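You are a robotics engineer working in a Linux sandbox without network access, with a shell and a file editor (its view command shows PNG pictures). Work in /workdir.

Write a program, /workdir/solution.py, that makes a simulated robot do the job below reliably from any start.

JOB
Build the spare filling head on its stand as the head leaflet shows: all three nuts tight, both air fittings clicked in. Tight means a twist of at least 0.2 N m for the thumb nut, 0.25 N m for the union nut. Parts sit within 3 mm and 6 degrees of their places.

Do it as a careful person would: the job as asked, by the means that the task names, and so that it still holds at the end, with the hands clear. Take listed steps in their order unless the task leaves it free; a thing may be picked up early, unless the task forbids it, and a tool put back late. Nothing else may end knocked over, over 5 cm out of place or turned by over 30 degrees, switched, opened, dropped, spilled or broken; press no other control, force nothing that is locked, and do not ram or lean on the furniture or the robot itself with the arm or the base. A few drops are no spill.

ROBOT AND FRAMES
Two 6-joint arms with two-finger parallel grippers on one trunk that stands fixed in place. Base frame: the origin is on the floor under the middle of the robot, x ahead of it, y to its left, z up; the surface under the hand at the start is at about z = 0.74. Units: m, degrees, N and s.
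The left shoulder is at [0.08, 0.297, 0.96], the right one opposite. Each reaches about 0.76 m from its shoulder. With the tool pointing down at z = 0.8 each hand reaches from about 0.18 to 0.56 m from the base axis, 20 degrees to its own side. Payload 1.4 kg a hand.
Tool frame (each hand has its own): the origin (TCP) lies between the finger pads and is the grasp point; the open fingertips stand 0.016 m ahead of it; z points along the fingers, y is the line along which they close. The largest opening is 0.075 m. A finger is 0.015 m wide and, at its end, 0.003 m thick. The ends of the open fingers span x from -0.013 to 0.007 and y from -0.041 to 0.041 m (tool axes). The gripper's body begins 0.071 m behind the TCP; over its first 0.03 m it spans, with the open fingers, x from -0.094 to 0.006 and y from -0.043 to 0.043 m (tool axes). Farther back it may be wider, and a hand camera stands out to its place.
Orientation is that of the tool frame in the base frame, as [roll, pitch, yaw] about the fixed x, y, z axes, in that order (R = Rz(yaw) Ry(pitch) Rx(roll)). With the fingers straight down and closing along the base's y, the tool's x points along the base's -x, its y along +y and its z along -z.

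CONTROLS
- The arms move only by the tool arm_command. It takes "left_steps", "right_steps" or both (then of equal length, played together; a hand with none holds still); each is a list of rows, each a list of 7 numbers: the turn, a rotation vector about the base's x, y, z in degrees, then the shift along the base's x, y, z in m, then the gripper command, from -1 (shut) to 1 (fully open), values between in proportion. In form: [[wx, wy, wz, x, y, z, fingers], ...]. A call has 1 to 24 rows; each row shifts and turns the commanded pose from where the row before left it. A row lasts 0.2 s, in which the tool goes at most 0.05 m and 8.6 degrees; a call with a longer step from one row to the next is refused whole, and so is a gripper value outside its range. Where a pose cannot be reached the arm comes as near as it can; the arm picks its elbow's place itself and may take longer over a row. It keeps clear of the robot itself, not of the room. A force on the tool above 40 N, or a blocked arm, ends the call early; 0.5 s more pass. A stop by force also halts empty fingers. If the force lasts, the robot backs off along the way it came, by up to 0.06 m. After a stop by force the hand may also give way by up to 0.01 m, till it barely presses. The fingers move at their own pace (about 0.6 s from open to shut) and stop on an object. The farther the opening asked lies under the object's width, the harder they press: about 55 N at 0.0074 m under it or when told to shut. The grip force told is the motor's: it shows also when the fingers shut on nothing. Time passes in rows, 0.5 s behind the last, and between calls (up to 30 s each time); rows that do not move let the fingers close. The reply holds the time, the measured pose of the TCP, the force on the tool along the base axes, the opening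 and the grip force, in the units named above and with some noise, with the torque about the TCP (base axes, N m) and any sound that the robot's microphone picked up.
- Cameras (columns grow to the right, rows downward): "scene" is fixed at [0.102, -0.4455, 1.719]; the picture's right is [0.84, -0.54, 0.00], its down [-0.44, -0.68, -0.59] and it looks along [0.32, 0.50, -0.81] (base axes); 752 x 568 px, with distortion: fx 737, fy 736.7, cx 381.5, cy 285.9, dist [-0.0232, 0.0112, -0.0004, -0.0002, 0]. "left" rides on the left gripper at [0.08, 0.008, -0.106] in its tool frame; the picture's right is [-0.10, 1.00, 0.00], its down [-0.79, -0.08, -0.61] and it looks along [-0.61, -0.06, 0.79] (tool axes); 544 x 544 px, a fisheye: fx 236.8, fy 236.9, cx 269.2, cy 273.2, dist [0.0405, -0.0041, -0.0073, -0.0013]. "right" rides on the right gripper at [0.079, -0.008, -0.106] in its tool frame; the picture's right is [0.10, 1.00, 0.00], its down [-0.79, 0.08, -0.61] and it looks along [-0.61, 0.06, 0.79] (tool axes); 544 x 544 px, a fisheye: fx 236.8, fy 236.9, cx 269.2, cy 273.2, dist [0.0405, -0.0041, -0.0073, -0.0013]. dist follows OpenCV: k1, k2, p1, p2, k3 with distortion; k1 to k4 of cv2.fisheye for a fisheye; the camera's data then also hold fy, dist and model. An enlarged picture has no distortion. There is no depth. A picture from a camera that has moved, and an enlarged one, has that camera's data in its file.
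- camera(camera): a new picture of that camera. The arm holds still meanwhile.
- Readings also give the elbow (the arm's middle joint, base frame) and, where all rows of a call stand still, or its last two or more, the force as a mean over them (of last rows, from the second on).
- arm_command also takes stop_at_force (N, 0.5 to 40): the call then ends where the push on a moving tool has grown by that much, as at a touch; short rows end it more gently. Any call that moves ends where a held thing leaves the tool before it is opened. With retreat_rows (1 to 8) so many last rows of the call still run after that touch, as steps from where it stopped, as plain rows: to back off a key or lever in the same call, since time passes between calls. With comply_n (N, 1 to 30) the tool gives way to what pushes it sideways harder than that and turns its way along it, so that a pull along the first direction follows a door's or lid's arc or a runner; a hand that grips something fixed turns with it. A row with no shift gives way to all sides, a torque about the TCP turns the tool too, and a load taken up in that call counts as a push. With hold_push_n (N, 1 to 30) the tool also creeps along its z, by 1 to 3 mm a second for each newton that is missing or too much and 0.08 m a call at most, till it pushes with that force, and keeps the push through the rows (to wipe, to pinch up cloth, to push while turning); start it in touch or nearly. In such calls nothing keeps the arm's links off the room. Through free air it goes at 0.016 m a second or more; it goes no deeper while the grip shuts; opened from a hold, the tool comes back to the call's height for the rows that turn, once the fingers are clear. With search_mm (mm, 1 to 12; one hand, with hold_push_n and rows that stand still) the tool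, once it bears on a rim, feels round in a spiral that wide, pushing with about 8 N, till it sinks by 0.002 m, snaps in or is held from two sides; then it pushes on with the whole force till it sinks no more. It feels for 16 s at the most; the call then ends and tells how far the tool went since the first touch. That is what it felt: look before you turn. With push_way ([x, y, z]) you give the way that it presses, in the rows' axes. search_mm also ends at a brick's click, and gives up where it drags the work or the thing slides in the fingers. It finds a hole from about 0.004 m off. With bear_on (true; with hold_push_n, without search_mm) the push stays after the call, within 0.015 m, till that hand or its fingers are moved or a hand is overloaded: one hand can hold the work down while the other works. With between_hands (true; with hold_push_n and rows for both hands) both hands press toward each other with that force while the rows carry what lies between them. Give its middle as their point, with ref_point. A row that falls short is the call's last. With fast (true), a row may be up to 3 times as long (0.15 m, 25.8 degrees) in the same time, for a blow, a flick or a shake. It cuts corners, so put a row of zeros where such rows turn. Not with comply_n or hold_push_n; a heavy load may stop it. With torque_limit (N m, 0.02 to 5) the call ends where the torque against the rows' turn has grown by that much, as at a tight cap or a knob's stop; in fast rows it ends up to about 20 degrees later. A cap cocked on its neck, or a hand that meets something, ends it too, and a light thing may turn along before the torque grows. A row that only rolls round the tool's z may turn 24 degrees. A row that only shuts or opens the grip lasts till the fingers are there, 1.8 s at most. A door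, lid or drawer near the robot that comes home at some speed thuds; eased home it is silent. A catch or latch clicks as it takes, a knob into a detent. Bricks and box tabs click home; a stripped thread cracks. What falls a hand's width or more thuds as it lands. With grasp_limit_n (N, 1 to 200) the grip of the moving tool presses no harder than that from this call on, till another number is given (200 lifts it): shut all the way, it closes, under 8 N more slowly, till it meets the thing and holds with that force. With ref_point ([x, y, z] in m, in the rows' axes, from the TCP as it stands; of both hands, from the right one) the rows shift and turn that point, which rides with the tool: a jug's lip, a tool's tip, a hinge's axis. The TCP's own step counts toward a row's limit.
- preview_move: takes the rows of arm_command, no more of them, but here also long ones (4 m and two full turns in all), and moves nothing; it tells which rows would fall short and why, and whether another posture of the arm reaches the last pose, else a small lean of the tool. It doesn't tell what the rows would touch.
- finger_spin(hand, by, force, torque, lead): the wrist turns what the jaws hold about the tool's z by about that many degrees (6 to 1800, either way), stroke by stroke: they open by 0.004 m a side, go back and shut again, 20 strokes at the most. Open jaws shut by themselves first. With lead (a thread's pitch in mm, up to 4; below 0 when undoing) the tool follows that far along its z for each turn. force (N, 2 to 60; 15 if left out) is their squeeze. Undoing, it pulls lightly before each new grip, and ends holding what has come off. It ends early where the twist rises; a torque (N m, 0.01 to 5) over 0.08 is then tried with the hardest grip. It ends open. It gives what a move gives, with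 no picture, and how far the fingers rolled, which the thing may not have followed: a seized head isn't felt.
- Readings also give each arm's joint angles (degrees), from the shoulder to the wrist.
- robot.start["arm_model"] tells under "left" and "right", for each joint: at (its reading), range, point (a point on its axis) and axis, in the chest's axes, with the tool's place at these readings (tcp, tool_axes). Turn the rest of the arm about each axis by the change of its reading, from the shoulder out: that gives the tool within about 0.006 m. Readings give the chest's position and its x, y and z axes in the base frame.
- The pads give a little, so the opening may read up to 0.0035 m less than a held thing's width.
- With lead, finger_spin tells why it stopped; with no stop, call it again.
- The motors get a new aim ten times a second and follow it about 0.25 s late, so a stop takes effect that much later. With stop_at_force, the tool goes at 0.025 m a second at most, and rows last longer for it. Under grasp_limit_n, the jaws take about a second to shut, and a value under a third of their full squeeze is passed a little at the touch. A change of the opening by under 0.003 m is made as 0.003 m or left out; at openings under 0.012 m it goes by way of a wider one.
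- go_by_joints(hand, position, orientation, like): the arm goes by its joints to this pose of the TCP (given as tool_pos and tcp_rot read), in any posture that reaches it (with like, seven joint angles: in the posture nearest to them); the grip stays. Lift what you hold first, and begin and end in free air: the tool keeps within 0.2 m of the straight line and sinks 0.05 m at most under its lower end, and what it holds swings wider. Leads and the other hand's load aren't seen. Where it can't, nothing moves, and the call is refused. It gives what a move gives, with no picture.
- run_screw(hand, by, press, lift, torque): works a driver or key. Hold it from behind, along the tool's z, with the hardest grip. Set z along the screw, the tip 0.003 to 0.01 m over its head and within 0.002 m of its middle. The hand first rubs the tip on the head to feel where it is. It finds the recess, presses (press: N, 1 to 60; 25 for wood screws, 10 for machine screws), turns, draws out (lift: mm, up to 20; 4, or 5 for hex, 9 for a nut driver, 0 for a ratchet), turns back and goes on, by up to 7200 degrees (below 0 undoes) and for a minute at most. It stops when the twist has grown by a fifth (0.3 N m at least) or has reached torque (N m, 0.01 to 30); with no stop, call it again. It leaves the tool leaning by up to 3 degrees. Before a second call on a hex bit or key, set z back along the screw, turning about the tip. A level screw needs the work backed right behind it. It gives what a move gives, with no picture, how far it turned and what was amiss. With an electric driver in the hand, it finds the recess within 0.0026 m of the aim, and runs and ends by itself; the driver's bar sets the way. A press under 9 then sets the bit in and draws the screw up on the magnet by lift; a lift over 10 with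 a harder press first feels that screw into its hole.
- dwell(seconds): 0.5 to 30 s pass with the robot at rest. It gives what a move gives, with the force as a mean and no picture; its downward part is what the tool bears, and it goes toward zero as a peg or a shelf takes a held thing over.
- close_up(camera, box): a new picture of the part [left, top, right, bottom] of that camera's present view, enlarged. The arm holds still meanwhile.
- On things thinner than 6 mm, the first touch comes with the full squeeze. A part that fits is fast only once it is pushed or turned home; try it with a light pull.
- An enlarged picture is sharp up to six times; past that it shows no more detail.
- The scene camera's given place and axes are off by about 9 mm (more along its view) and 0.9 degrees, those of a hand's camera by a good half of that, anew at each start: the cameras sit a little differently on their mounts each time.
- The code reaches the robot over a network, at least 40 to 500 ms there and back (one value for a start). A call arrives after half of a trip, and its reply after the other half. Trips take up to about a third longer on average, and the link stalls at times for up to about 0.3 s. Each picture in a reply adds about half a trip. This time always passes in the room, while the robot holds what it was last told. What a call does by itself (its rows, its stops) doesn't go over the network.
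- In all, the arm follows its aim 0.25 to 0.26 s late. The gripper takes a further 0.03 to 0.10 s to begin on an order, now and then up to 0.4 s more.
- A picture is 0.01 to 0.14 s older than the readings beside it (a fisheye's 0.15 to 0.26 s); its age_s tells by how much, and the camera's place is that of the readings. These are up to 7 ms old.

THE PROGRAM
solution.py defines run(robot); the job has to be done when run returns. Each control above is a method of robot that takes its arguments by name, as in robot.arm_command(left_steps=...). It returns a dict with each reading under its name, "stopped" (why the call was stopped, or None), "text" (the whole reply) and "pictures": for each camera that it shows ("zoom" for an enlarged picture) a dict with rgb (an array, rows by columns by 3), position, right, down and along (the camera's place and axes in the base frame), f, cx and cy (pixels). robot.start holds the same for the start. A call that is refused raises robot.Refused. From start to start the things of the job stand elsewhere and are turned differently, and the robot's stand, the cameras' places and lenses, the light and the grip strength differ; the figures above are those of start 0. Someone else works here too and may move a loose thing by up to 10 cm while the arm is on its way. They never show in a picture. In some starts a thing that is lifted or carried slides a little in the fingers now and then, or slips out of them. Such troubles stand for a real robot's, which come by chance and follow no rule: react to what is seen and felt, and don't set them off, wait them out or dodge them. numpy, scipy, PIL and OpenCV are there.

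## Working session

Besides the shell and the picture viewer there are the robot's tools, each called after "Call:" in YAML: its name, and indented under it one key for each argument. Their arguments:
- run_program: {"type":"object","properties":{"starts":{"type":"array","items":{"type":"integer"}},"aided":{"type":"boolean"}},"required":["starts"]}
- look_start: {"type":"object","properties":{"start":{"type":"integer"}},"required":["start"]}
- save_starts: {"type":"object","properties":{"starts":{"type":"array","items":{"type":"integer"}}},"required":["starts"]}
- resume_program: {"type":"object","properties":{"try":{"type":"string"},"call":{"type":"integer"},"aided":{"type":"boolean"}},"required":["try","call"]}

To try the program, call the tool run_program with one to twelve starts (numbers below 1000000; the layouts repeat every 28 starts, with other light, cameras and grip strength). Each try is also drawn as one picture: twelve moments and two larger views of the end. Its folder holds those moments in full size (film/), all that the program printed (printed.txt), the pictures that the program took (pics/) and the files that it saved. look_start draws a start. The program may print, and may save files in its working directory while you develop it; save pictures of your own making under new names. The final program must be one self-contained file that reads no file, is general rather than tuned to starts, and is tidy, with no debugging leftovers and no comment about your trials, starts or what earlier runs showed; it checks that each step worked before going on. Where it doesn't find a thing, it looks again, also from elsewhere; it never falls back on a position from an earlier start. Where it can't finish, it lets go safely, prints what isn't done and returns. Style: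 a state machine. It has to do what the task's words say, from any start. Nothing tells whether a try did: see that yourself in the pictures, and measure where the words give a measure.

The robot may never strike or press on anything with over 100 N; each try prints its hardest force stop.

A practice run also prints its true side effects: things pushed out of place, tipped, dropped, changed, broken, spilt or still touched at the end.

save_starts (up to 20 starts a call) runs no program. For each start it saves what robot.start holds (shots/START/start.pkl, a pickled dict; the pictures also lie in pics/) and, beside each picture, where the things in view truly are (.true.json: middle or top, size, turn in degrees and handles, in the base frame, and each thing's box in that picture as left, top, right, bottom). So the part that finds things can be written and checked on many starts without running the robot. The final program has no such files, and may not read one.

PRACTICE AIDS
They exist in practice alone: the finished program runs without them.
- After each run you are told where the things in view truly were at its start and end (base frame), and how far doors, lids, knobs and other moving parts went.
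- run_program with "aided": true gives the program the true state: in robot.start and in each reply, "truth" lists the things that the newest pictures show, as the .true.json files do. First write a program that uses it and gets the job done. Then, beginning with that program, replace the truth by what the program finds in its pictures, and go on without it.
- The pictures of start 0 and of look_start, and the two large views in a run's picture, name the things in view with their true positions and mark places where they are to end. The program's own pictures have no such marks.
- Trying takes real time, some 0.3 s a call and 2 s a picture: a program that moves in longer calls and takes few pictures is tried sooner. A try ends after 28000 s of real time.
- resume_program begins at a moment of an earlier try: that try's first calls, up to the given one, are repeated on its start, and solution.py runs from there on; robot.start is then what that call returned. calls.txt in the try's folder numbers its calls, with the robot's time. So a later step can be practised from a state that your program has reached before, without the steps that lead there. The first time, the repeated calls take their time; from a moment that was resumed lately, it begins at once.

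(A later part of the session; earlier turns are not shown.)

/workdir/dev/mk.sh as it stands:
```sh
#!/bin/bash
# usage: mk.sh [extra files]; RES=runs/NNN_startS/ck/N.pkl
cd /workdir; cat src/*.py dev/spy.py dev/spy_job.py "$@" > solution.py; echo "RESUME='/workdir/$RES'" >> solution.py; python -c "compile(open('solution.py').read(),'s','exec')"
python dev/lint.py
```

```bash
cd /workdir; cat src/f_arm.py src/g_parts.py
```

```text
# --------------------------------------------------------------------------
# Moving an arm whose joints are soft and stick
# --------------------------------------------------------------------------

class Trouble(Exception):
    """A step did not go as planned."""


class Stop(Trouble):
    """The robot ended a move early."""


class Arm:
    """Drives one arm by its joints. All poses are in world axes."""
    STIFFNESS = np.array([80, 80, 80, 10, 10, 10])
    BIAS = np.array([[0, -0.15, -0.23, 0.17, 0, 0], [0, 0, 0.28, -0.27, 0.4, 0]]) * DEG
    DRAG = np.array([[0.63, 1.22, 1.18, 1.41, 1.18, 1.0], [0, 2.7, 0.3, 0.39, 0, 0]]) * DEG
    YIELD = np.array([0.35, 0.65, 0.5, 0.4, 0.4, 0.42])
    SCATTER = np.array([0.1, 0.2, 0.2, 0.05, 0.05, 0.06]) * DEG
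    STRIDE = np.array([5, 5, 6, 8, 8, 8]) * DEG
    FOLDED = np.array([0, -40, 35, 75, 0, 0]) * DEG
    JOINTS = np.arange(6)

    def __init__(self, robot, hand, calibration):
        self.robot, self.hand, self.calibration = robot, hand, calibration
        self.chain = calibration.chains[hand]
        self.mate, self.part, self.hold, self.heard = None, None, np.eye(4), ""
        self.park = self.FOLDED + np.eye(6)[0] * math.copysign(88 * DEG, self.chain.foot[1])
        self.read(robot.start)
        self.aim, self.commanded, self.grip = self.q, self.chain.tool(self.q), OPEN
        self.drag, self.kick = np.zeros((2, 6)), np.full((2, 6), 1.33)

    def read(self, reply):
        self.reply, self.q = reply, self.chain.read(reply, self.hand)
        self.opening = reply[self.hand + "_opening"]
        self.heard += reply.get("heard") or ""
        if self.part is not None:
            self.part.T = self.T @ self.hold

    def carry(self, part):
        """From now on this part (or nothing) rides with the tool."""
        self.part = part
        if part is not None:
            self.hold = inv(self.T) @ part.T

    def frames(self, q=None):
        return self.calibration.frames(self.hand, self.q if q is None else q)

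    @property
    def T(self):
        return self.frames()[-1]

    @property
    def foot(self):
        return apply(self.calibration.base, self.chain.foot) * [1, 1, 0]

    @property
    def parked(self):
        return abs(self.q - self.park).max() < 5 * DEG

    @property
    def outreach(self):
        """How much farther out than read the wrist stands, since it is bent more than read."""
        return 0.2 * self.calibration.offsets[self.hand][3]

    def room(self, q):
        """The angle left to the joints' ends and to a straight elbow, both as read and truly."""
        bend = q[..., 2:3] - Chain.STRAIGHT
        straighter = bend - np.sqrt(np.maximum(bend ** 2 - 4 * self.outreach / Chain.UPPER, 0))
        true = q + self.calibration.offsets[self.hand] + straighter * [0, 0.5, -1, 0.5, 0, 0]
        return np.minimum(self.chain.room(q), self.chain.room(true))

    def off_trunk(self, postures, opening, enough):
        """How far the arm keeps from the robot's trunk, both as read and truly."""
        trunk = Body(TRUNK, pose(EX * max(0, -self.outreach)))
        return clearance(*arm_balls(self.chain.frames(postures), opening), [trunk], enough)

    def solve(self, T):
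        return self.calibration.solve(self.hand, T)

    def jacobian(self, q, point):
        """Twist of the tool about one of its points, for each joint."""
        return carry(self.frames(q)[-1][:3, :3] @ point) @ self.calibration.jacobian(self.hand, q)

    def strain(self, q, force, point):
        """How far the aim must lead the joints for a point of the tool to exert this force."""
        return self.jacobian(q, point)[:3].T @ force / self.STIFFNESS

    def slack(self, q):
        """The aim at which the joints rest in the middle of their friction."""
        aim = q + self.BIAS[0] + self.BIAS[1] * Calibration.levers(q)
        if self.part is None:
            return aim
        return aim + self.strain(q, EZ * self.part.kind.weight, apply(self.hold, self.part.shape.middle))

    def rows(self, aims):
        """The rows that lead through these aims, each with the aim and the commanded pose that it ends on."""
        lowest = np.maximum(self.chain.low, [-9, -9, Chain.STRAIGHT + 10 * DEG, -9, -9, -9])
        ahead = [np.clip(aim, lowest, self.chain.high) for aim in aims[::-1]]
        here, T, rows = self.aim, self.commanded, []
        while ahead:
            shift, turn = gap(T, self.chain.tool(ahead[-1]))
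            if norm(shift) > 49 * MM or norm(turn) > 8.5 * DEG:
                ahead.append((here + ahead[-1]) / 2)
            else:
                shift, turn = shift.round(4), (turn / DEG).round(2)
                here, T = ahead.pop(), pose(T[:3, 3] + shift, rot(turn * DEG) @ T[:3, :3])
                rows.append(([*map(float, (*turn, *shift)), float(2 * self.grip / OPEN - 1)], here, T))
        return rows

    def send(self, aims, **options):
        rows = self.rows(aims)
        for batch in np.array_split(np.arange(len(rows)), math.ceil(len(rows) / 24)):
            reply = self.robot.arm_command(**{self.hand + "_steps": [rows[index][0] for index in batch]}, **options)
            self.read(reply)
            self.mate.read(reply)
            self.aim, self.commanded = rows[batch[-1]][1:]
            if reply["stopped"] or any("out of reach" in key for key in reply):
                self.retake()
                self.mate.retake()
                raise Stop(f"the {self.hand} arm {reply['stopped'] or 'fell short'}")

    def retake(self):
        """Aims the arm at where it is, so that its aim is known."""
        keys = ("_tool_pos", "_tcp_rot", "_joint angles")
        position, orientation, angles = (self.reply[self.hand + key] for key in keys)
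        self.aim = self.q
        self.commanded = pose(position, Rotation.from_euler("xyz", orientation, degrees=True).as_matrix())
        self.read(self.robot.go_by_joints(hand=self.hand, position=position, orientation=orientation, like=angles))

    def fingers(self, opening, force=FULL_SQUEEZE):
        self.grip = float(np.clip(opening, 0, OPEN))
        self.send([self.aim], grasp_limit_n=force)

    def lead(self, q, step):
        """How far the aim must run ahead of the joints for them to slide along a step."""
        drag = self.DRAG[0] + self.DRAG[1] * Calibration.levers(q) + self.drag[(step > 0) * 1, self.JOINTS]
        return np.clip(step / (0.1 * DEG), -1, 1) * drag

    def track(self, postures, pace):
        """Aims that draw the joints through these postures, slowly at first and at the end."""
        postures = np.array([self.q, *postures])
        steps = np.diff(postures, axis=0)
        lengths = []
        for q, step in zip(postures, steps):
            shift, turn = np.split(self.chain.jacobian(q + step / 2) @ step, 2)
            lengths.append(max(*abs(step) / self.STRIDE, norm(shift) / (38 * MM), norm(turn) / (7 * DEG), 1e-6))
        marks = np.cumsum([0, *lengths]) / pace
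        speeds = np.array([0.1, 0.5] + [1] * max(0, math.ceil(marks[-1] - 1.45)) + [0.6, 0.2, 0.05])
        aims = []
        for mark in np.cumsum(speeds) * marks[-1] / speeds.sum():
            leg = min(np.searchsorted(marks, mark), len(steps)) - 1
            q = postures[leg] + steps[leg] * (mark - marks[leg]) * pace / lengths[leg]
            aims.append(self.slack(q) + self.lead(q, steps[leg]))
        return aims

    def glide(self, postures, pace=1.0, free=True):
        """Moves through these postures; in free air it learns the friction from where it ends."""
        last = postures[-1] - [self.q, *postures][-2]
        self.send(self.track(postures, pace) + [self.slack(postures[-1])])
        if free:
            short = np.clip((postures[-1] - self.q) * np.sign(last), -0.6 * DEG, 0.6 * DEG)
            self.drag[(last > 0) * 1, self.JOINTS] += 0.15 * short * (abs(last) > DEG)

    def line(self, goal):
        """Postures along the straight way to a pose."""
        T = self.T
        shift, turn = gap(T, goal)
        count = math.ceil(max(norm(shift) / (25 * MM), norm(turn) / (10 * DEG), 0.1))
        return list(self.solve(np.array([between(T, goal, (k + 1) / count) for k in range(count)])))

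    def nudge(self, step):
        """Shifts the joints by a small step, with a brief tug that just overcomes their friction."""
        before, side, way = self.q, ((step > 0) * 1, self.JOINTS), np.sign(step)
        tug = self.kick[side] * self.lead(before, way) + step / self.YIELD
        with contextlib.suppress(Stop):
            self.send([self.slack(before) + tug, self.slack(before + step)])
        moved = (self.q - before) * way
        short = np.clip((abs(step) - moved) / self.YIELD / self.DRAG[0], -0.4, 0.4)
        stuck = moved < np.minimum(0.04 * DEG, abs(step) / 2)
        self.kick[side] = np.clip(self.kick[side] + abs(way) * (0.25 * short + 0.06 * stuck), 0.9, 1.8)

    def settle(self, goal, point, way=EZ, across=MM, along=1.5 * MM, turn=1.5 * DEG, tries=8, sink=np.inf):
        """Nudges the arm till a point of the tool is where the goal has it, or has sunk too far under that."""
        def weights(across):
            W = np.eye(6) / turn
            W[:3, :3] = np.eye(3) / across + np.outer(way, way) * (1 / along - 1 / across)
            return W

        def best_step(W, joints):
            options = []
            for count in range(1, len(joints) + 1):
                for some in map(list, itertools.combinations(joints, count)):
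                    A, step = W @ J[:, some], np.zeros(6)
                    step[some] = np.linalg.lstsq(A, W @ miss, rcond=None)[0]
                    left = norm(W @ (miss - J @ step))
                    options.append((left ** 2 + norm(A * self.SCATTER[some]) ** 2 / 2, left, step))
            return min(options, key=lambda option: option[0])[1:]

        for attempt in range(tries + 1):
            T, J = self.T, self.jacobian(self.q, point)
            miss = np.concatenate([apply(goal, point) - apply(T, point), gap(T, goal)[1]])
            if norm(weights(across) @ miss) < 1:
                return True
            if attempt == tries or miss[2] > sink:
                return False
            left, step = best_step(weights(across), (3, 4, 5))
            if left > 0.75 and attempt < tries - 3:
                step = best_step(weights(max(across, 2.5 * MM)), range(6))[1]
            if abs(step).max() > 1.2 * DEG:
                self.glide([self.q + step], pace=0.3, free=False)
            else:
                self.nudge(step)

    def relax(self):
        self.send([self.slack(self.q)])

    def press(self, postures, point, force, shake=0.0, rounds=1, pace=0.3):
        """Moves through these postures and ends bearing down on a point, shaking the wrist if asked."""
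        q = postures[-1]
        aims, push = self.track(postures, pace), self.strain(q, -EZ * force, point)
        firm = aims[-1] + push
        aims += [aims[-1] + push * share for share in np.linspace(0, 1, 2 + int(force / 5))[1:]]
        if shake:
            firm[3:] = (self.slack(q) + push)[3:]
            sway = abs(self.lead(q, np.ones(6))) + shake
            for k in range(1, 6 * rounds + 1):
                aims.append(firm + sway * min(1, k / 4) * [0, 0, 0, math.cos(k), math.sin(k), math.cos(1.6 * k)])
        self.send(aims + [firm])

    def stroke(self, postures, point, force):
        """Turns a nut through these postures, bearing down on it; gives the torque read at the end."""
        self.send([aim + self.strain(aim, -EZ * force, point) for aim in self.track(postures[1:], 1)])
        return self.reply[self.hand + "_moment"][2]


# --------------------------------------------------------------------------
# The job: what goes where, in the leaflet's order
# --------------------------------------------------------------------------

class Kind:
    """A kind of part. Lengths are given in mm, angles in degrees, weight and squeeze in N.

    seat:    the height of its foot once it is fitted
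    pinches: where the fingertips go: a point, the turn of the hand, the width and a cost
    gates:   heights over the seat at which it enters a close fit
    rests:   the tilts at which it can lie
    folds:   how many turns about its axis look alike (0: all)
    drop:    how far over the seat the fingers have to let go
    nose:    the height on the part that has to meet the first gate
    thread:  a nut's length of thread and its pitch; torque: what counts as tight
    click:   whether it snaps in
    hoop:    for a ring that is carried by its wall, the same ring taken by its outside
    coil:    a spring's wire
    """
    TILTS = np.array([*range(-130, 141, 10), 35, 45, 55, 160]) * DEG

    def __init__(self, name, shape, weight, seat, pinches, gates, rests, folds=0, squeeze=FULL_SQUEEZE, drop=0,
                 nose=0, thread=(0, 0), torque=0, click=False, hoop=None, coil=None):
        self.name, self.shape, self.weight, self.folds, self.squeeze = name, shape, weight, folds, squeeze
        self.seat, self.gates, self.drop, self.click = seat * MM, np.array(gates) * MM, drop * MM, click
        (self.thread, self.pitch), self.torque, self.hoop = np.array(thread) * MM, torque, hoop
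        self.nose, self.coil = nose * MM, coil
        self.turn = min(1.5 * DEG, 0.6 * MM / shape.radius * (1 if folds else 2))
        self.pinches = [(np.array(point) * MM, turn * DEG, width * MM, cost) for point, turn, width, cost in pinches]
        self.turns = hinge(2, np.linspace(0, 2 * math.pi, folds or 24, endpoint=False))
        self.points = shape.creases(max(4 * MM, shape.radius / 6))[:, :3]
        self.rests = [self.resting(rot(EY * tilt * DEG) @ rot(EZ * roll * DEG)) for tilt in rests
                      for roll in ((0, 90) if folds and tilt % 180 else (0,))]

    def resting(self, rotation):
        """The pose with this rotation on the table, its middle over the origin."""
        middle = rotation @ self.shape.middle
        return pose((-middle[0], -middle[1], -(self.points @ rotation[2]).min()), rotation)

    def grips(self):
        """Poses of the tool in the part's axes, with the width held and a cost."""
        found = []
        for (point, turn, width, cost), tilt in itertools.product(self.pinches, self.TILTS):
            rise = (6 * abs(math.sin(tilt)) + 4.5 * max(math.cos(tilt), 0)) * MM
            T = pose(point + EZ * rise, leaning(turn, tilt)) @ pose(-PAD + EZ * 2 * MM * (width > 35 * MM and tilt > 1))
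            fingers = both_fingers(width + 6 * MM)
            if self.hoop or self.shape.distance(apply(T, np.vstack([fingers, HAND_BALLS])[:, :3])).min() > 1.5 * MM:
                found.append((T, width, cost))
        return [np.array(column) for column in zip(*found)]

    def apart(self, poses, T):
        """How far the part's ends lie from where they are at pose T, for each of some poses."""
        ends = self.shape.corners[[0, -1]] * (1 if self.folds else EZ)
        return np.linalg.norm(apply_each(poses, ends) - apply(T, ends), axis=2).max(1)

    def nearest(self, goal, T):
        """Of the poses that look like the goal, the one nearest to T."""
        if not self.folds:
            return pose(goal[:3, 3], rot(swing(T[:3, 2], goal[:3, 2])) @ T[:3, :3])
        return max(goal @ self.turns, key=lambda option: option[:3, 0] @ T[:3, 0])


def around(height, width, turns=(0,), at=(0, 0), cost=0):
    return [((*at, height), turn, width, cost) for turn in turns]


def fitting_pinches(width):
    return around(16, width) + around(10, width + 1.4, cost=2) + around(23.5, width, cost=2)


DISH_PINCHES = [pinch for aside in (0, -1, 1)
                for turns, at in (((90, 270), (39.1, 13 * aside)), ((0, 180), (26 * aside, 26.1)))
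                for pinch in around(8 + 3 * abs(aside), 1.8, turns, at, 3 * abs(aside))] + around(6, 54, cost=5)
PLATE_PINCHES = around(1, 31, (90, 270), (-4, 0)) + around(1, 60, (0, 180), (-4, 0))
BODY_PINCHES = around(66, 49, range(0, 180, 15)) + around(30, 49, (0, 90), cost=2)
GRIPPER_PINCHES = [pinch for height, cost in ((67, 0), (42, 2)) for width, turn in ((31.8, 90), (27.8, 0))
                   for pinch in around(height, width, [turn], cost=cost)]
BUFFERS = Kind("buffer", BUFFER, 0.05, 78, around(2.5, 22), [36], [0, 90], squeeze=11)
THUMB_NUTS = Kind("thumb nut", THUMB_NUT, 0.55, 100, around(8.5, 26), [14], [0, 54, 90, 180],
                  thread=(7, 1.25), torque=0.2)
HOOP = Kind("valve gasket", GASKET, 0.03, 124, around(-3, 48.8), [12], [0], drop=4.5)

# Each step: the kind of part, its place along the stand, and the part that guides it.
STEPS = [
    (BUFFERS, -POST_X, None),
    (BUFFERS, POST_X, None),
    (Kind("drip dish", DISH, 0.2, 8, DISH_PINCHES, [5], [0, 90, 180], folds=2), VALVE_X, None),
    (Kind("carrier plate", PLATE, 3.2, 90, PLATE_PINCHES, [24], [0], folds=1), 0, None),
    (THUMB_NUTS, -POST_X, None),
    (THUMB_NUTS, POST_X, None),
    (Kind("valve body", VALVE_BODY, 3.5, 45.3, BODY_PINCHES, [54.5, 6.7], [0, 90, 180], folds=2), VALVE_X, PLATE),
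    (Kind("nozzle liner", LINER, 1.1, 33, around(92, 41) + around(55, 41, cost=2), [74.5], [0, 58, 70, 82, 90, 180],
          drop=2, nose=16), VALVE_X, VALVE_BODY),
    (Kind("valve stem", STEM, 1.0, 54.5, around(86, 10) + around(14, 17.4, cost=2), [25], [0, 83],
          nose=30), VALVE_X, LINER),
    (Kind("valve gasket", GASKET, 0.03, 124, around(1.3, 3.4, (0, 180), (0, 22.7)), [12], [0],
          drop=10.7, hoop=HOOP), VALVE_X, LINER),
    (Kind("valve spring", SPRING, 0.05, 114.1, around(19, 25) + around(22, 25, cost=1.5), [22], [0, 90],
          drop=4, coil=SPRING_WIRE), VALVE_X, LINER),
    (Kind("air cylinder", CYLINDER, 1.5, 129, around(33, 40), [7], [0, 97, 180]), VALVE_X, LINER),
    (Kind("union nut", UNION_NUT, 2.0, 113.6, around(18, 58.5), [33.4], [0, 90, 180],
          nose=30, thread=(4.5, 1.5), torque=0.25), VALVE_X, CYLINDER),
    (Kind("photo eye", PHOTO_EYE, 0.2, 80, around(30, 14.7), [20], [0, 93]), EYE_X, PLATE),
    (Kind("cap gripper", CAP_GRIPPER, 1.4, 41.7, GRIPPER_PINCHES, [58.3, 36.3], [0, 85, 180],
          folds=2), WINDOW_X, PLATE),
    (Kind("black air fitting", BLACK_FITTING, 0.05, 112.8, fitting_pinches(12.6), [9], [91, 0, 180],
          click=True), WINDOW_X, CAP_GRIPPER),
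    (Kind("blue air fitting", BLUE_FITTING, 0.05, 168.3, fitting_pinches(14.6), [9], [91, 0, 180],
          click=True), VALVE_X, CYLINDER),
]


class Part(Body):
    """A part of the job, to be fitted into its host. Its pose T is None while its place is unknown."""

    def __init__(self, kind, x, host):
        super().__init__(kind.shape, None)
        self.kind, self.host, self.drawn = kind, host, pose((x * MM, 0, kind.seat))
        self.seated, self.firm, self.done, self.handled = False, not (kind.thread or kind.click), False, 0

    @property
    def seat(self):
        """Its place as drawn, shifted by the play that its host has taken up."""
        if self.host is None or not self.host.seated:
            return self.drawn
        mouth = np.append(self.drawn[:2, 3], self.host.kind.seat + self.host.shape.high[2])
        play = apply(self.host.T @ inv(self.host.kind.nearest(self.host.drawn, self.host.T)), mouth) - mouth
        return shifted(self.drawn, np.clip(play, -1.5 * MM, 1.5 * MM) * [1, 1, 0])

    @property
    def entered(self):
        """Tells if it is in its seat, or on its way into it."""
        shift, turn = gap(self.kind.nearest(self.seat, self.T), self.T)
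        inside = norm(shift[:2]) < 7 * MM and -8 * MM < shift[2] < self.kind.gates[0] + 3 * MM
        return self.cocked or (inside and norm(turn) < 20 * DEG)

    @property
    def height(self):
        """How far it is over its seat."""
        return self.T[2, 3] - self.seat[2, 3]

    @property
    def over_seat(self):
        return norm(gap(self.seat, self.T)[0][:2]) < 17 * MM and self.height > -15 * MM

    @property
    def cocked(self):
        """Tells if it is a ring that hangs askew on its host."""
        return self.kind.hoop and self.over_seat and self.height < 15 * MM

    @property
    def snags(self):
        """Poses in which it may hang on the way into its seat."""
        if self.kind.hoop:
            return [pose(self.seat[:3, 3] + (EZ * 7 + 1.5 * downhill) * MM, rot(np.cross(EZ, downhill) * 18 * DEG))
                    for downhill in map(heading, np.arange(0, 360, 45) * DEG)]
        return [shifted(self.seat, EZ * gate) for gate in self.kind.gates]

    def sight(self, views, bodies, spread):
        """The best match of the part near its supposed pose; a coil is tried in several turns."""
        coil, others = self.kind.coil, [body for body in bodies if body is not self]
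        guesses = [Body(coil, self.T @ turn) for turn in self.kind.turns[::3]] if coil else [self]
        if coil:
            spread = np.vstack([spread, twists(turns=[self.T[:3, 2] * 12 * DEG])])
        fits = [Sighting(views, guess, others).fit(spread, 2 if coil else 5) for guess in guesses]
        return max(fits, key=lambda seen: seen.credit)

    def adopt(self, seen):
        """Takes the pose of a sighting if that is sure, and tells if it is."""
        if seen.credit > 0.39:
            self.T = self.kind.nearest(seen.T, self.T)
        return seen.credit > 0.39

    def floor(self, T):
        return apply(T, self.kind.points)[:, 2].min()


class World:
    """All that is known to be on and around the bench."""
    AREA = np.array([[-428, -270], [550, 320]]) * MM

    def __init__(self):
        self.table, self.stand = Body(TABLE, pose()), Body(STAND, pose())
        self.posts = [Body(POST, pose(EX * x * MM)) for x in (-POST_X, POST_X)]
        self.holder, self.rest = Body(HOLDER, pose((-0.26, -0.05, 0))), Body(REST, pose((0.29, -0.16, 0)))
        self.bench = [self.stand, *self.posts, self.holder, self.rest, self.table]
        self.surroundings, self.leaflet = Body(SURROUNDINGS, pose()), Body(LEAFLET, pose(EY * 0.1))
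        self.parts = []
        for kind, x, host in STEPS:
            self.parts.append(Part(kind, x, next((part for part in self.parts if part.shape is host), None)))

    def due(self):
        """The part whose turn it is, or None."""
        return next((part for part in self.parts if not part.done), None)

    def fixed(self, but=None):
        return self.bench + [part for part in self.parts if part.seated and part is not but]

    def loose(self):
        return [part for part in self.parts if part.T is not None and not part.seated]

    def bodies(self, *but):
        return [*self.bench, self.leaflet] + [part for part in self.parts if part.T is not None and part not in but]

    def before(self, part):
        """The bench as it will be when it is this part's turn, without the loose parts."""
        return [*self.bench, self.leaflet] + [Body(p.shape, p.drawn) for p in self.parts[:self.parts.index(part)]]

    def grid(self, step):
        xs, ys = (np.arange(low + step / 2, high, step) for low, high in self.AREA.T)
        return np.stack([*np.meshgrid(xs, ys), np.zeros((len(ys), len(xs)))], -1)
```

```bash
cd /workdir; dev/mk.sh dev/exp2.py; awk 'length>120{print FILENAME": "FNR}' src/*.py; cat dev/exp2.py; cat dev/spy_job.py; cat dev/over.sh; cat dev/final.py; cat dev/layouts.txt
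```

```text
@spy(Job, 'check')
def _(orig, self):
    p = self.part
    try: return orig(self)
    finally:
        m = _LAST.get('seen')
        if m is not None and p.T is not None:
            d, w = gap(p.kind.nearest(p.seat, p.T), p.T)
            print('  checked', _save(self, m.views, p, 'check'), p.kind.name, _sup(m), 'off', d / MM, w / DEG, _true(self, p))
        elif m is not None: print('  checked', _save(self, m.views, p, 'check'), p.kind.name, _sup(m), 'NOT SEEN')


def _overlay(view, bodies, others, size=400):
    s = size / view.rgb.shape[0]; im = cv2.resize((255 * (view.rgb / 255) ** 0.8).astype(np.uint8), None, fx=s, fy=s, interpolation=cv2.INTER_AREA)
    for b, c in bodies:
        e = view.edges(b, others, 7)
        if len(e):
            p = np.rint((view.draw(b.T, e)[1] + 0.5) * s - 0.5).astype(int); im[p[:, 1].clip(0, im.shape[0] - 1), p[:, 0].clip(0, im.shape[1] - 1)] = c
    return im
_N = [0]; _CALLS = [0]; _TRUTH = {}
os.makedirs('ov', exist_ok=True)
def _save(job, views, part, tag):
    _N[0] += 1
    if views: cv2.imwrite('ov/%03d.jpg' % _N[0], np.hstack([_overlay(v, [(b, (255, 0, 255)) for b in job.world.fixed(part)] + [(part, (0, 255, 0))] * (part.T is not None), job.world.bodies()) for v in views])[..., ::-1], [cv2.IMWRITE_JPEG_QUALITY, 93, cv2.IMWRITE_JPEG_SAMPLING_FACTOR, cv2.IMWRITE_JPEG_SAMPLING_FACTOR_444])
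    dump('views', [pack(v) for v in views], {h: (a.q, a.opening, a.frames()) for h, a in job.arms.items()}, tag, _N[0], job.world.parts.index(part), [(p.T, p.seated) for p in job.world.parts], job.world.leaflet.T)
    return '#%d' % _N[0]
class _Robot:
    def __init__(s, r): s._r = r; s.start = r.start; s.Refused = r.Refused
    def __getattr__(s, n):
        if n.startswith('_'): raise AttributeError(n)
        def f(**k):
            _CALLS[0] += 1; r = getattr(s._r, n)(**k)
            if r.get('truth'): _TRUTH['now'] = r['truth']
            odd = {a: b for a, b in r.items() if not a.startswith(('left_', 'right_', 'chest', 'left joints', 'right joints')) and a not in ('t', 'text', 'pictures', 'truth') and not a.startswith(('stopped in', 'stops so')) and b}
            if odd: print('   !!', _CALLS[0], odd)
            if 't' in r: _TRUTH['t'] = r['t']
            return r
        return f
def _things():
    t = _TRUTH.get('now') or []
    return t['things'] if isinstance(t, dict) else t
def _true(job, part):
    if 'W' not in _TRUTH or part.T is None: return ''
    c = [(apply(_TRUTH['W'], t['centre']) - part.middle, t) for t in _things() if t['name'] == part.kind.name]
    if not c: return ''
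    d, t = min(c, key=lambda x: norm(x[0])); return 'true-est %s tilt %s yaw %.0f foot %.0f' % ((d / MM).round(1), t['tilt'], t['yaw'], t['foot_top_z'][0] * 1000 - 740)
_LAST = {}
@spy(Match, 'fit')
def _(orig, self, *a):
    _LAST['match'] = orig(self, *a); return _LAST['match']
@spy(Part, 'adopt')
def _(orig, self, seen):
    _LAST['seen'] = seen; return orig(self, seen)
def _sup(m): return 'sup %.2f %.2f/%d' % (m.support, m.credit, m.count)
@spy(Eyes, 'register')
def _(orig, self, views, *a):
    ok = orig(self, views, *a); m = _LAST['match']
    _LAST.setdefault('reg', []).append('%s%s %.2f/%d %.1fmm %.1f°' % (views[0].camera[0], '' if ok else '(NO)', m.support, m.count, norm(m.twist[:3]) / MM, norm(m.twist[3:]) / DEG)); return ok
@spy(Job, 'measure')
def _(orig, self, part, *a, **k):
    _LAST['reg'] = []
    try: return orig(self, part, *a, **k)
    finally:
        m = _LAST['seen']; d, w = gap(part.kind.nearest(part.seat, part.T), part.T)
        print('  measure', _save(self, m.views, part, 'measure'), '|'.join(_LAST['reg']), _sup(m), 'moved', m.twist[:3] / MM, m.twist[3:] / DEG, 'off', d / MM, w / DEG, _true(self, part))
@spy(Job, 'eye_on')
def _(orig, self, arm, part, *a):
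    _LAST['seen'] = None; ok = orig(self, arm, part, *a); m = _LAST['seen']
    if m is None: print('  eye_on blind'); return ok
    print('  eye_on', _save(self, m.views, part, 'eye'), ok, _sup(m), m.twist[:3] / MM, m.twist[3:] / DEG, _true(self, part)); return ok
@spy(Arm, 'press')
def _(orig, self, postures, point, *a, **k):
    orig(self, postures, point, *a, **k); p = self.part
    print('   press', np.array(a[:1]), np.array(a[1:2]) / DEG, 'F', self.reply[self.hand + '_wrist_force'], *(('off', (p.T[:3, 3] - p.seat[:3, 3]) / MM, gap(p.kind.nearest(p.seat, p.T), p.T)[1] / DEG, _true(None, p)) if p else (apply(self.T, point) / MM,)))
@spy(Arm, 'fingers')
def _(orig, self, *a):
    orig(self, *a); print('   fingers', np.array(a), '%.1f' % (self.opening / MM), self.reply[self.hand + '_grasp_force'])
@spy(Arm, 'stroke')
def _(orig, self, postures, *a, **k):
    r = np.nan
    try: r = orig(self, postures, *a, **k); return r
    finally: print('   stroke %s %.2f' % (self.hand[0], r), '%d/%d' % (abs(postures - self.q).sum(1).argmin(), len(postures) - 1), 'M', self.reply[self.hand + '_moment'][2], _true(_LAST['job'], _LAST['job'].part).split(']')[-1])
class _Pickler(pickle.Pickler):
    def persistent_id(self, o):
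        if isinstance(o, _Robot): return 'robot'
        if isinstance(o, Kind): return 'k%d' % [s[0] for s in STEPS].index(o)
        if isinstance(o, Shape): return 's' + next(n for n, v in globals().items() if v is o)
        if isinstance(o, View): return 'none'
def _wrap_state(name):
    @spy(Job, name)
    def _(orig, self):
        m = self.move
        print(name.upper(), 'call', _CALLS[0], 't', _TRUTH.get('t'), 'cpu %.0f' % time.process_time(), *((m.part.kind.name, m.arm.hand, 'final' if m.final else 'stage %s' % (m.goal[:3, 3] / MM).round(), 'cost %.1f' % m.cost + 'T' * int(m.tight), 'tilt %.0f' % (math.acos(np.clip(-m.place[2, 2], -1, 1)) / DEG)) if name == 'reach' else ()))
        os.makedirs('ck', exist_ok=True)
        with open('ck/%d.pkl' % _CALLS[0], 'wb') as f: _Pickler(f).dump((name, _flat(self), _TRUTH))
        return orig(self)
def _flat(job):
    P = job.world.parts; m = job.move
    return dict(job={k: v for k, v in vars(job).items() if isinstance(v, (int, float, bool, np.ndarray))},
                cal={k: v for k, v in vars(job.calibration).items() if k != 'chains'},
                arms={h: ({k: v for k, v in vars(a).items() if k not in ('robot', 'calibration', 'chain', 'part', 'reply', 'mate')}, a.part and P.index(a.part)) for h, a in job.arms.items()},
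                eyes=(job.eyes.mounts, job.eyes.scene), leaflet=job.world.leaflet.T,
                parts=[{k: v for k, v in vars(p).items() if k not in ('kind', 'shape', 'host', 'drawn')} for p in P],
                move=m and {**vars(m), 'part': P.index(m.part), 'arm': m.arm.hand})
def _restore(robot, path):
    name, d, tr = pickle.load(open(path, 'rb')); _TRUTH.update(tr); now = robot.start
    robot.start = pickle.load(open(os.path.dirname(os.path.dirname(path)) + '/start.pkl', 'rb')); job = Job(robot); P = job.world.parts
    vars(job).update(d['job']); vars(job.calibration).update(d['cal']); job.eyes.mounts, job.eyes.scene = d['eyes']; job.world.leaflet.T = d['leaflet']
    if '/024_' in path:
        c = job.calibration; h, q, seen, wh = c.sightings[-1]; c.state[4:] = np.concatenate([(np.r_[c.offsets[h], c.sag[h]] - c.USUAL[:2].ravel()).tolist() + (c.state[4:].reshape(2, 18)[i, 12:] * c.PRIOR[16:22]).tolist() for i, h in enumerate(HANDS)]) / (c.PRIOR[4:] + 1e-12)
    for p, v in zip(P, d['parts']): vars(p).update(v)
    for h, (v, i) in d['arms'].items(): vars(job.arms[h]).update(v); job.arms[h].part = None if i is None else P[i]; job.arms[h].commanded = v.get('commanded', job.arms[h].chain.tool(v['aim']))
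    if d['move']: job.move = Move(**{**d['move'], 'part': P[d['move']['part']], 'arm': job.arms[d['move']['arm']]})
    for a in job.arms.values(): a.reply = now if 't' in now else a.reply
    _CALLS[0] = int(os.path.basename(path)[:-4]); return job, State['CHOOSE' if name == 'reach' else name.upper()]
def run(robot):
    robot = _Robot(robot)
    for st in State:
        if hasattr(Job, st.name.lower()): _wrap_state(st.name.lower())
    if robot.start.get('t') == 0:
        job, state = Job(robot), State.ORIENT
        _TRUTH['now'] = robot.start.get('truth')
        g = [t for t in _things() if 'gasket' in t['name']]
        if g: _TRUTH['W'] = inv(hinge(2, -90 * DEG, [*(np.round((np.array(g[0]['centre'][:2]) + [.145, .27]) / .05) * .05 + [.015, .02]), .74]))
    else:
        job, state = _restore(robot, RESUME)
    pickle.dump(robot.start, open('start.pkl', 'wb'))
    _LAST['job'] = job
    try: job.run(state)
    except Exception: print(traceback.format_exc()); say(traceback.format_exc()[-200:])
    say('done', sum(p.done for p in job.world.parts), 'troubles', job.troubles, 'cpu %.0f' % time.process_time(), 'MB', __import__('resource').getrusage(0).ru_maxrss // 1024)
@spy(Finder, 'accept')
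def _(orig, self, part, T):
    sc = self.template(part.kind).scores(self.charts, T[None])[0]; orig(self, part, T)
    _LAST.setdefault('acc', []).append('%s %d %s%s' % (part.kind.name.split()[-1], sc * 100, (part.middle / MM).round().astype(int).tolist(), '' if T[2, 2] > .995 else T[:3, 2].round(2).tolist()))
@spy(Finder, 'search')
def _(orig, self, *a):
    _LAST['acc'] = []; orig(self, *a); print('  reg', '|'.join(_LAST['reg'][-9:])); print('  found', len(self.charts), ' | '.join(_LAST['acc']), 'MISSING', [p.kind.name for p in self.world.parts if p.T is None])
@spy(Finder, 'chart')
def _(orig, self, views):
    orig(self, views)
    if len(views) > 1: dump('chart', [pack(v) for v in views], {h: (a.q, a.opening, a.frames()) for h, a in _LAST['job'].arms.items()}, _CALLS[0])
#!/bin/bash
# usage: over.sh NNN
for d in /workdir/runs/$1_start*; do echo "== $(basename $d)"; awk '/^[A-Z_]+ call /{c=$3} /^[A-Z_]+:|!!|Trace|Error/{sub(/; the commanded pose.*/,""); print c, $0}' $d/dev.txt | cut -c1-${W:-130}; done
import sys,re,glob,numpy as np
for d in sorted(sum((glob.glob(f'/workdir/runs/{n}_start*') for n in sys.argv[1:]),[])):
    out=[]
    for l in open(d+'/dev.txt'):
        m=re.match(r'  checked #\d+ ([a-z ]+) sup \S+ (\S+)/\d+ off \[(.*?)\] \[(.*?)\](?: true-est \[(.*?)\] tilt (\S+))?',l)
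        if m:
            o=np.array(m.group(3).split(),float); e=np.array((m.group(5) or '0 0 0').split(),float)
            if np.linalg.norm(e)>20: e*=0
            t=o+e; out.append('%s %.0f:%.1f/%.1f(%.1f)'%(m.group(1).split()[-1][:4],float(m.group(2))*100,np.hypot(*t[:2]),t[2],o[2]))
    print(d.split('/')[-1],' '.join(out))
032_start28 038_start29 029_start2 038_start31 029_start4 038_start33 032_start34 029_start7 038_start36 032_start37 032_start38 029_start11 038_start40 032_start41 032_start42 029_start15 038_start44 032_start45 038_start46 038_start47 044_start20 044_start21 044_start22 044_start23 044_start24 044_start25 044_start26 044_start27
```

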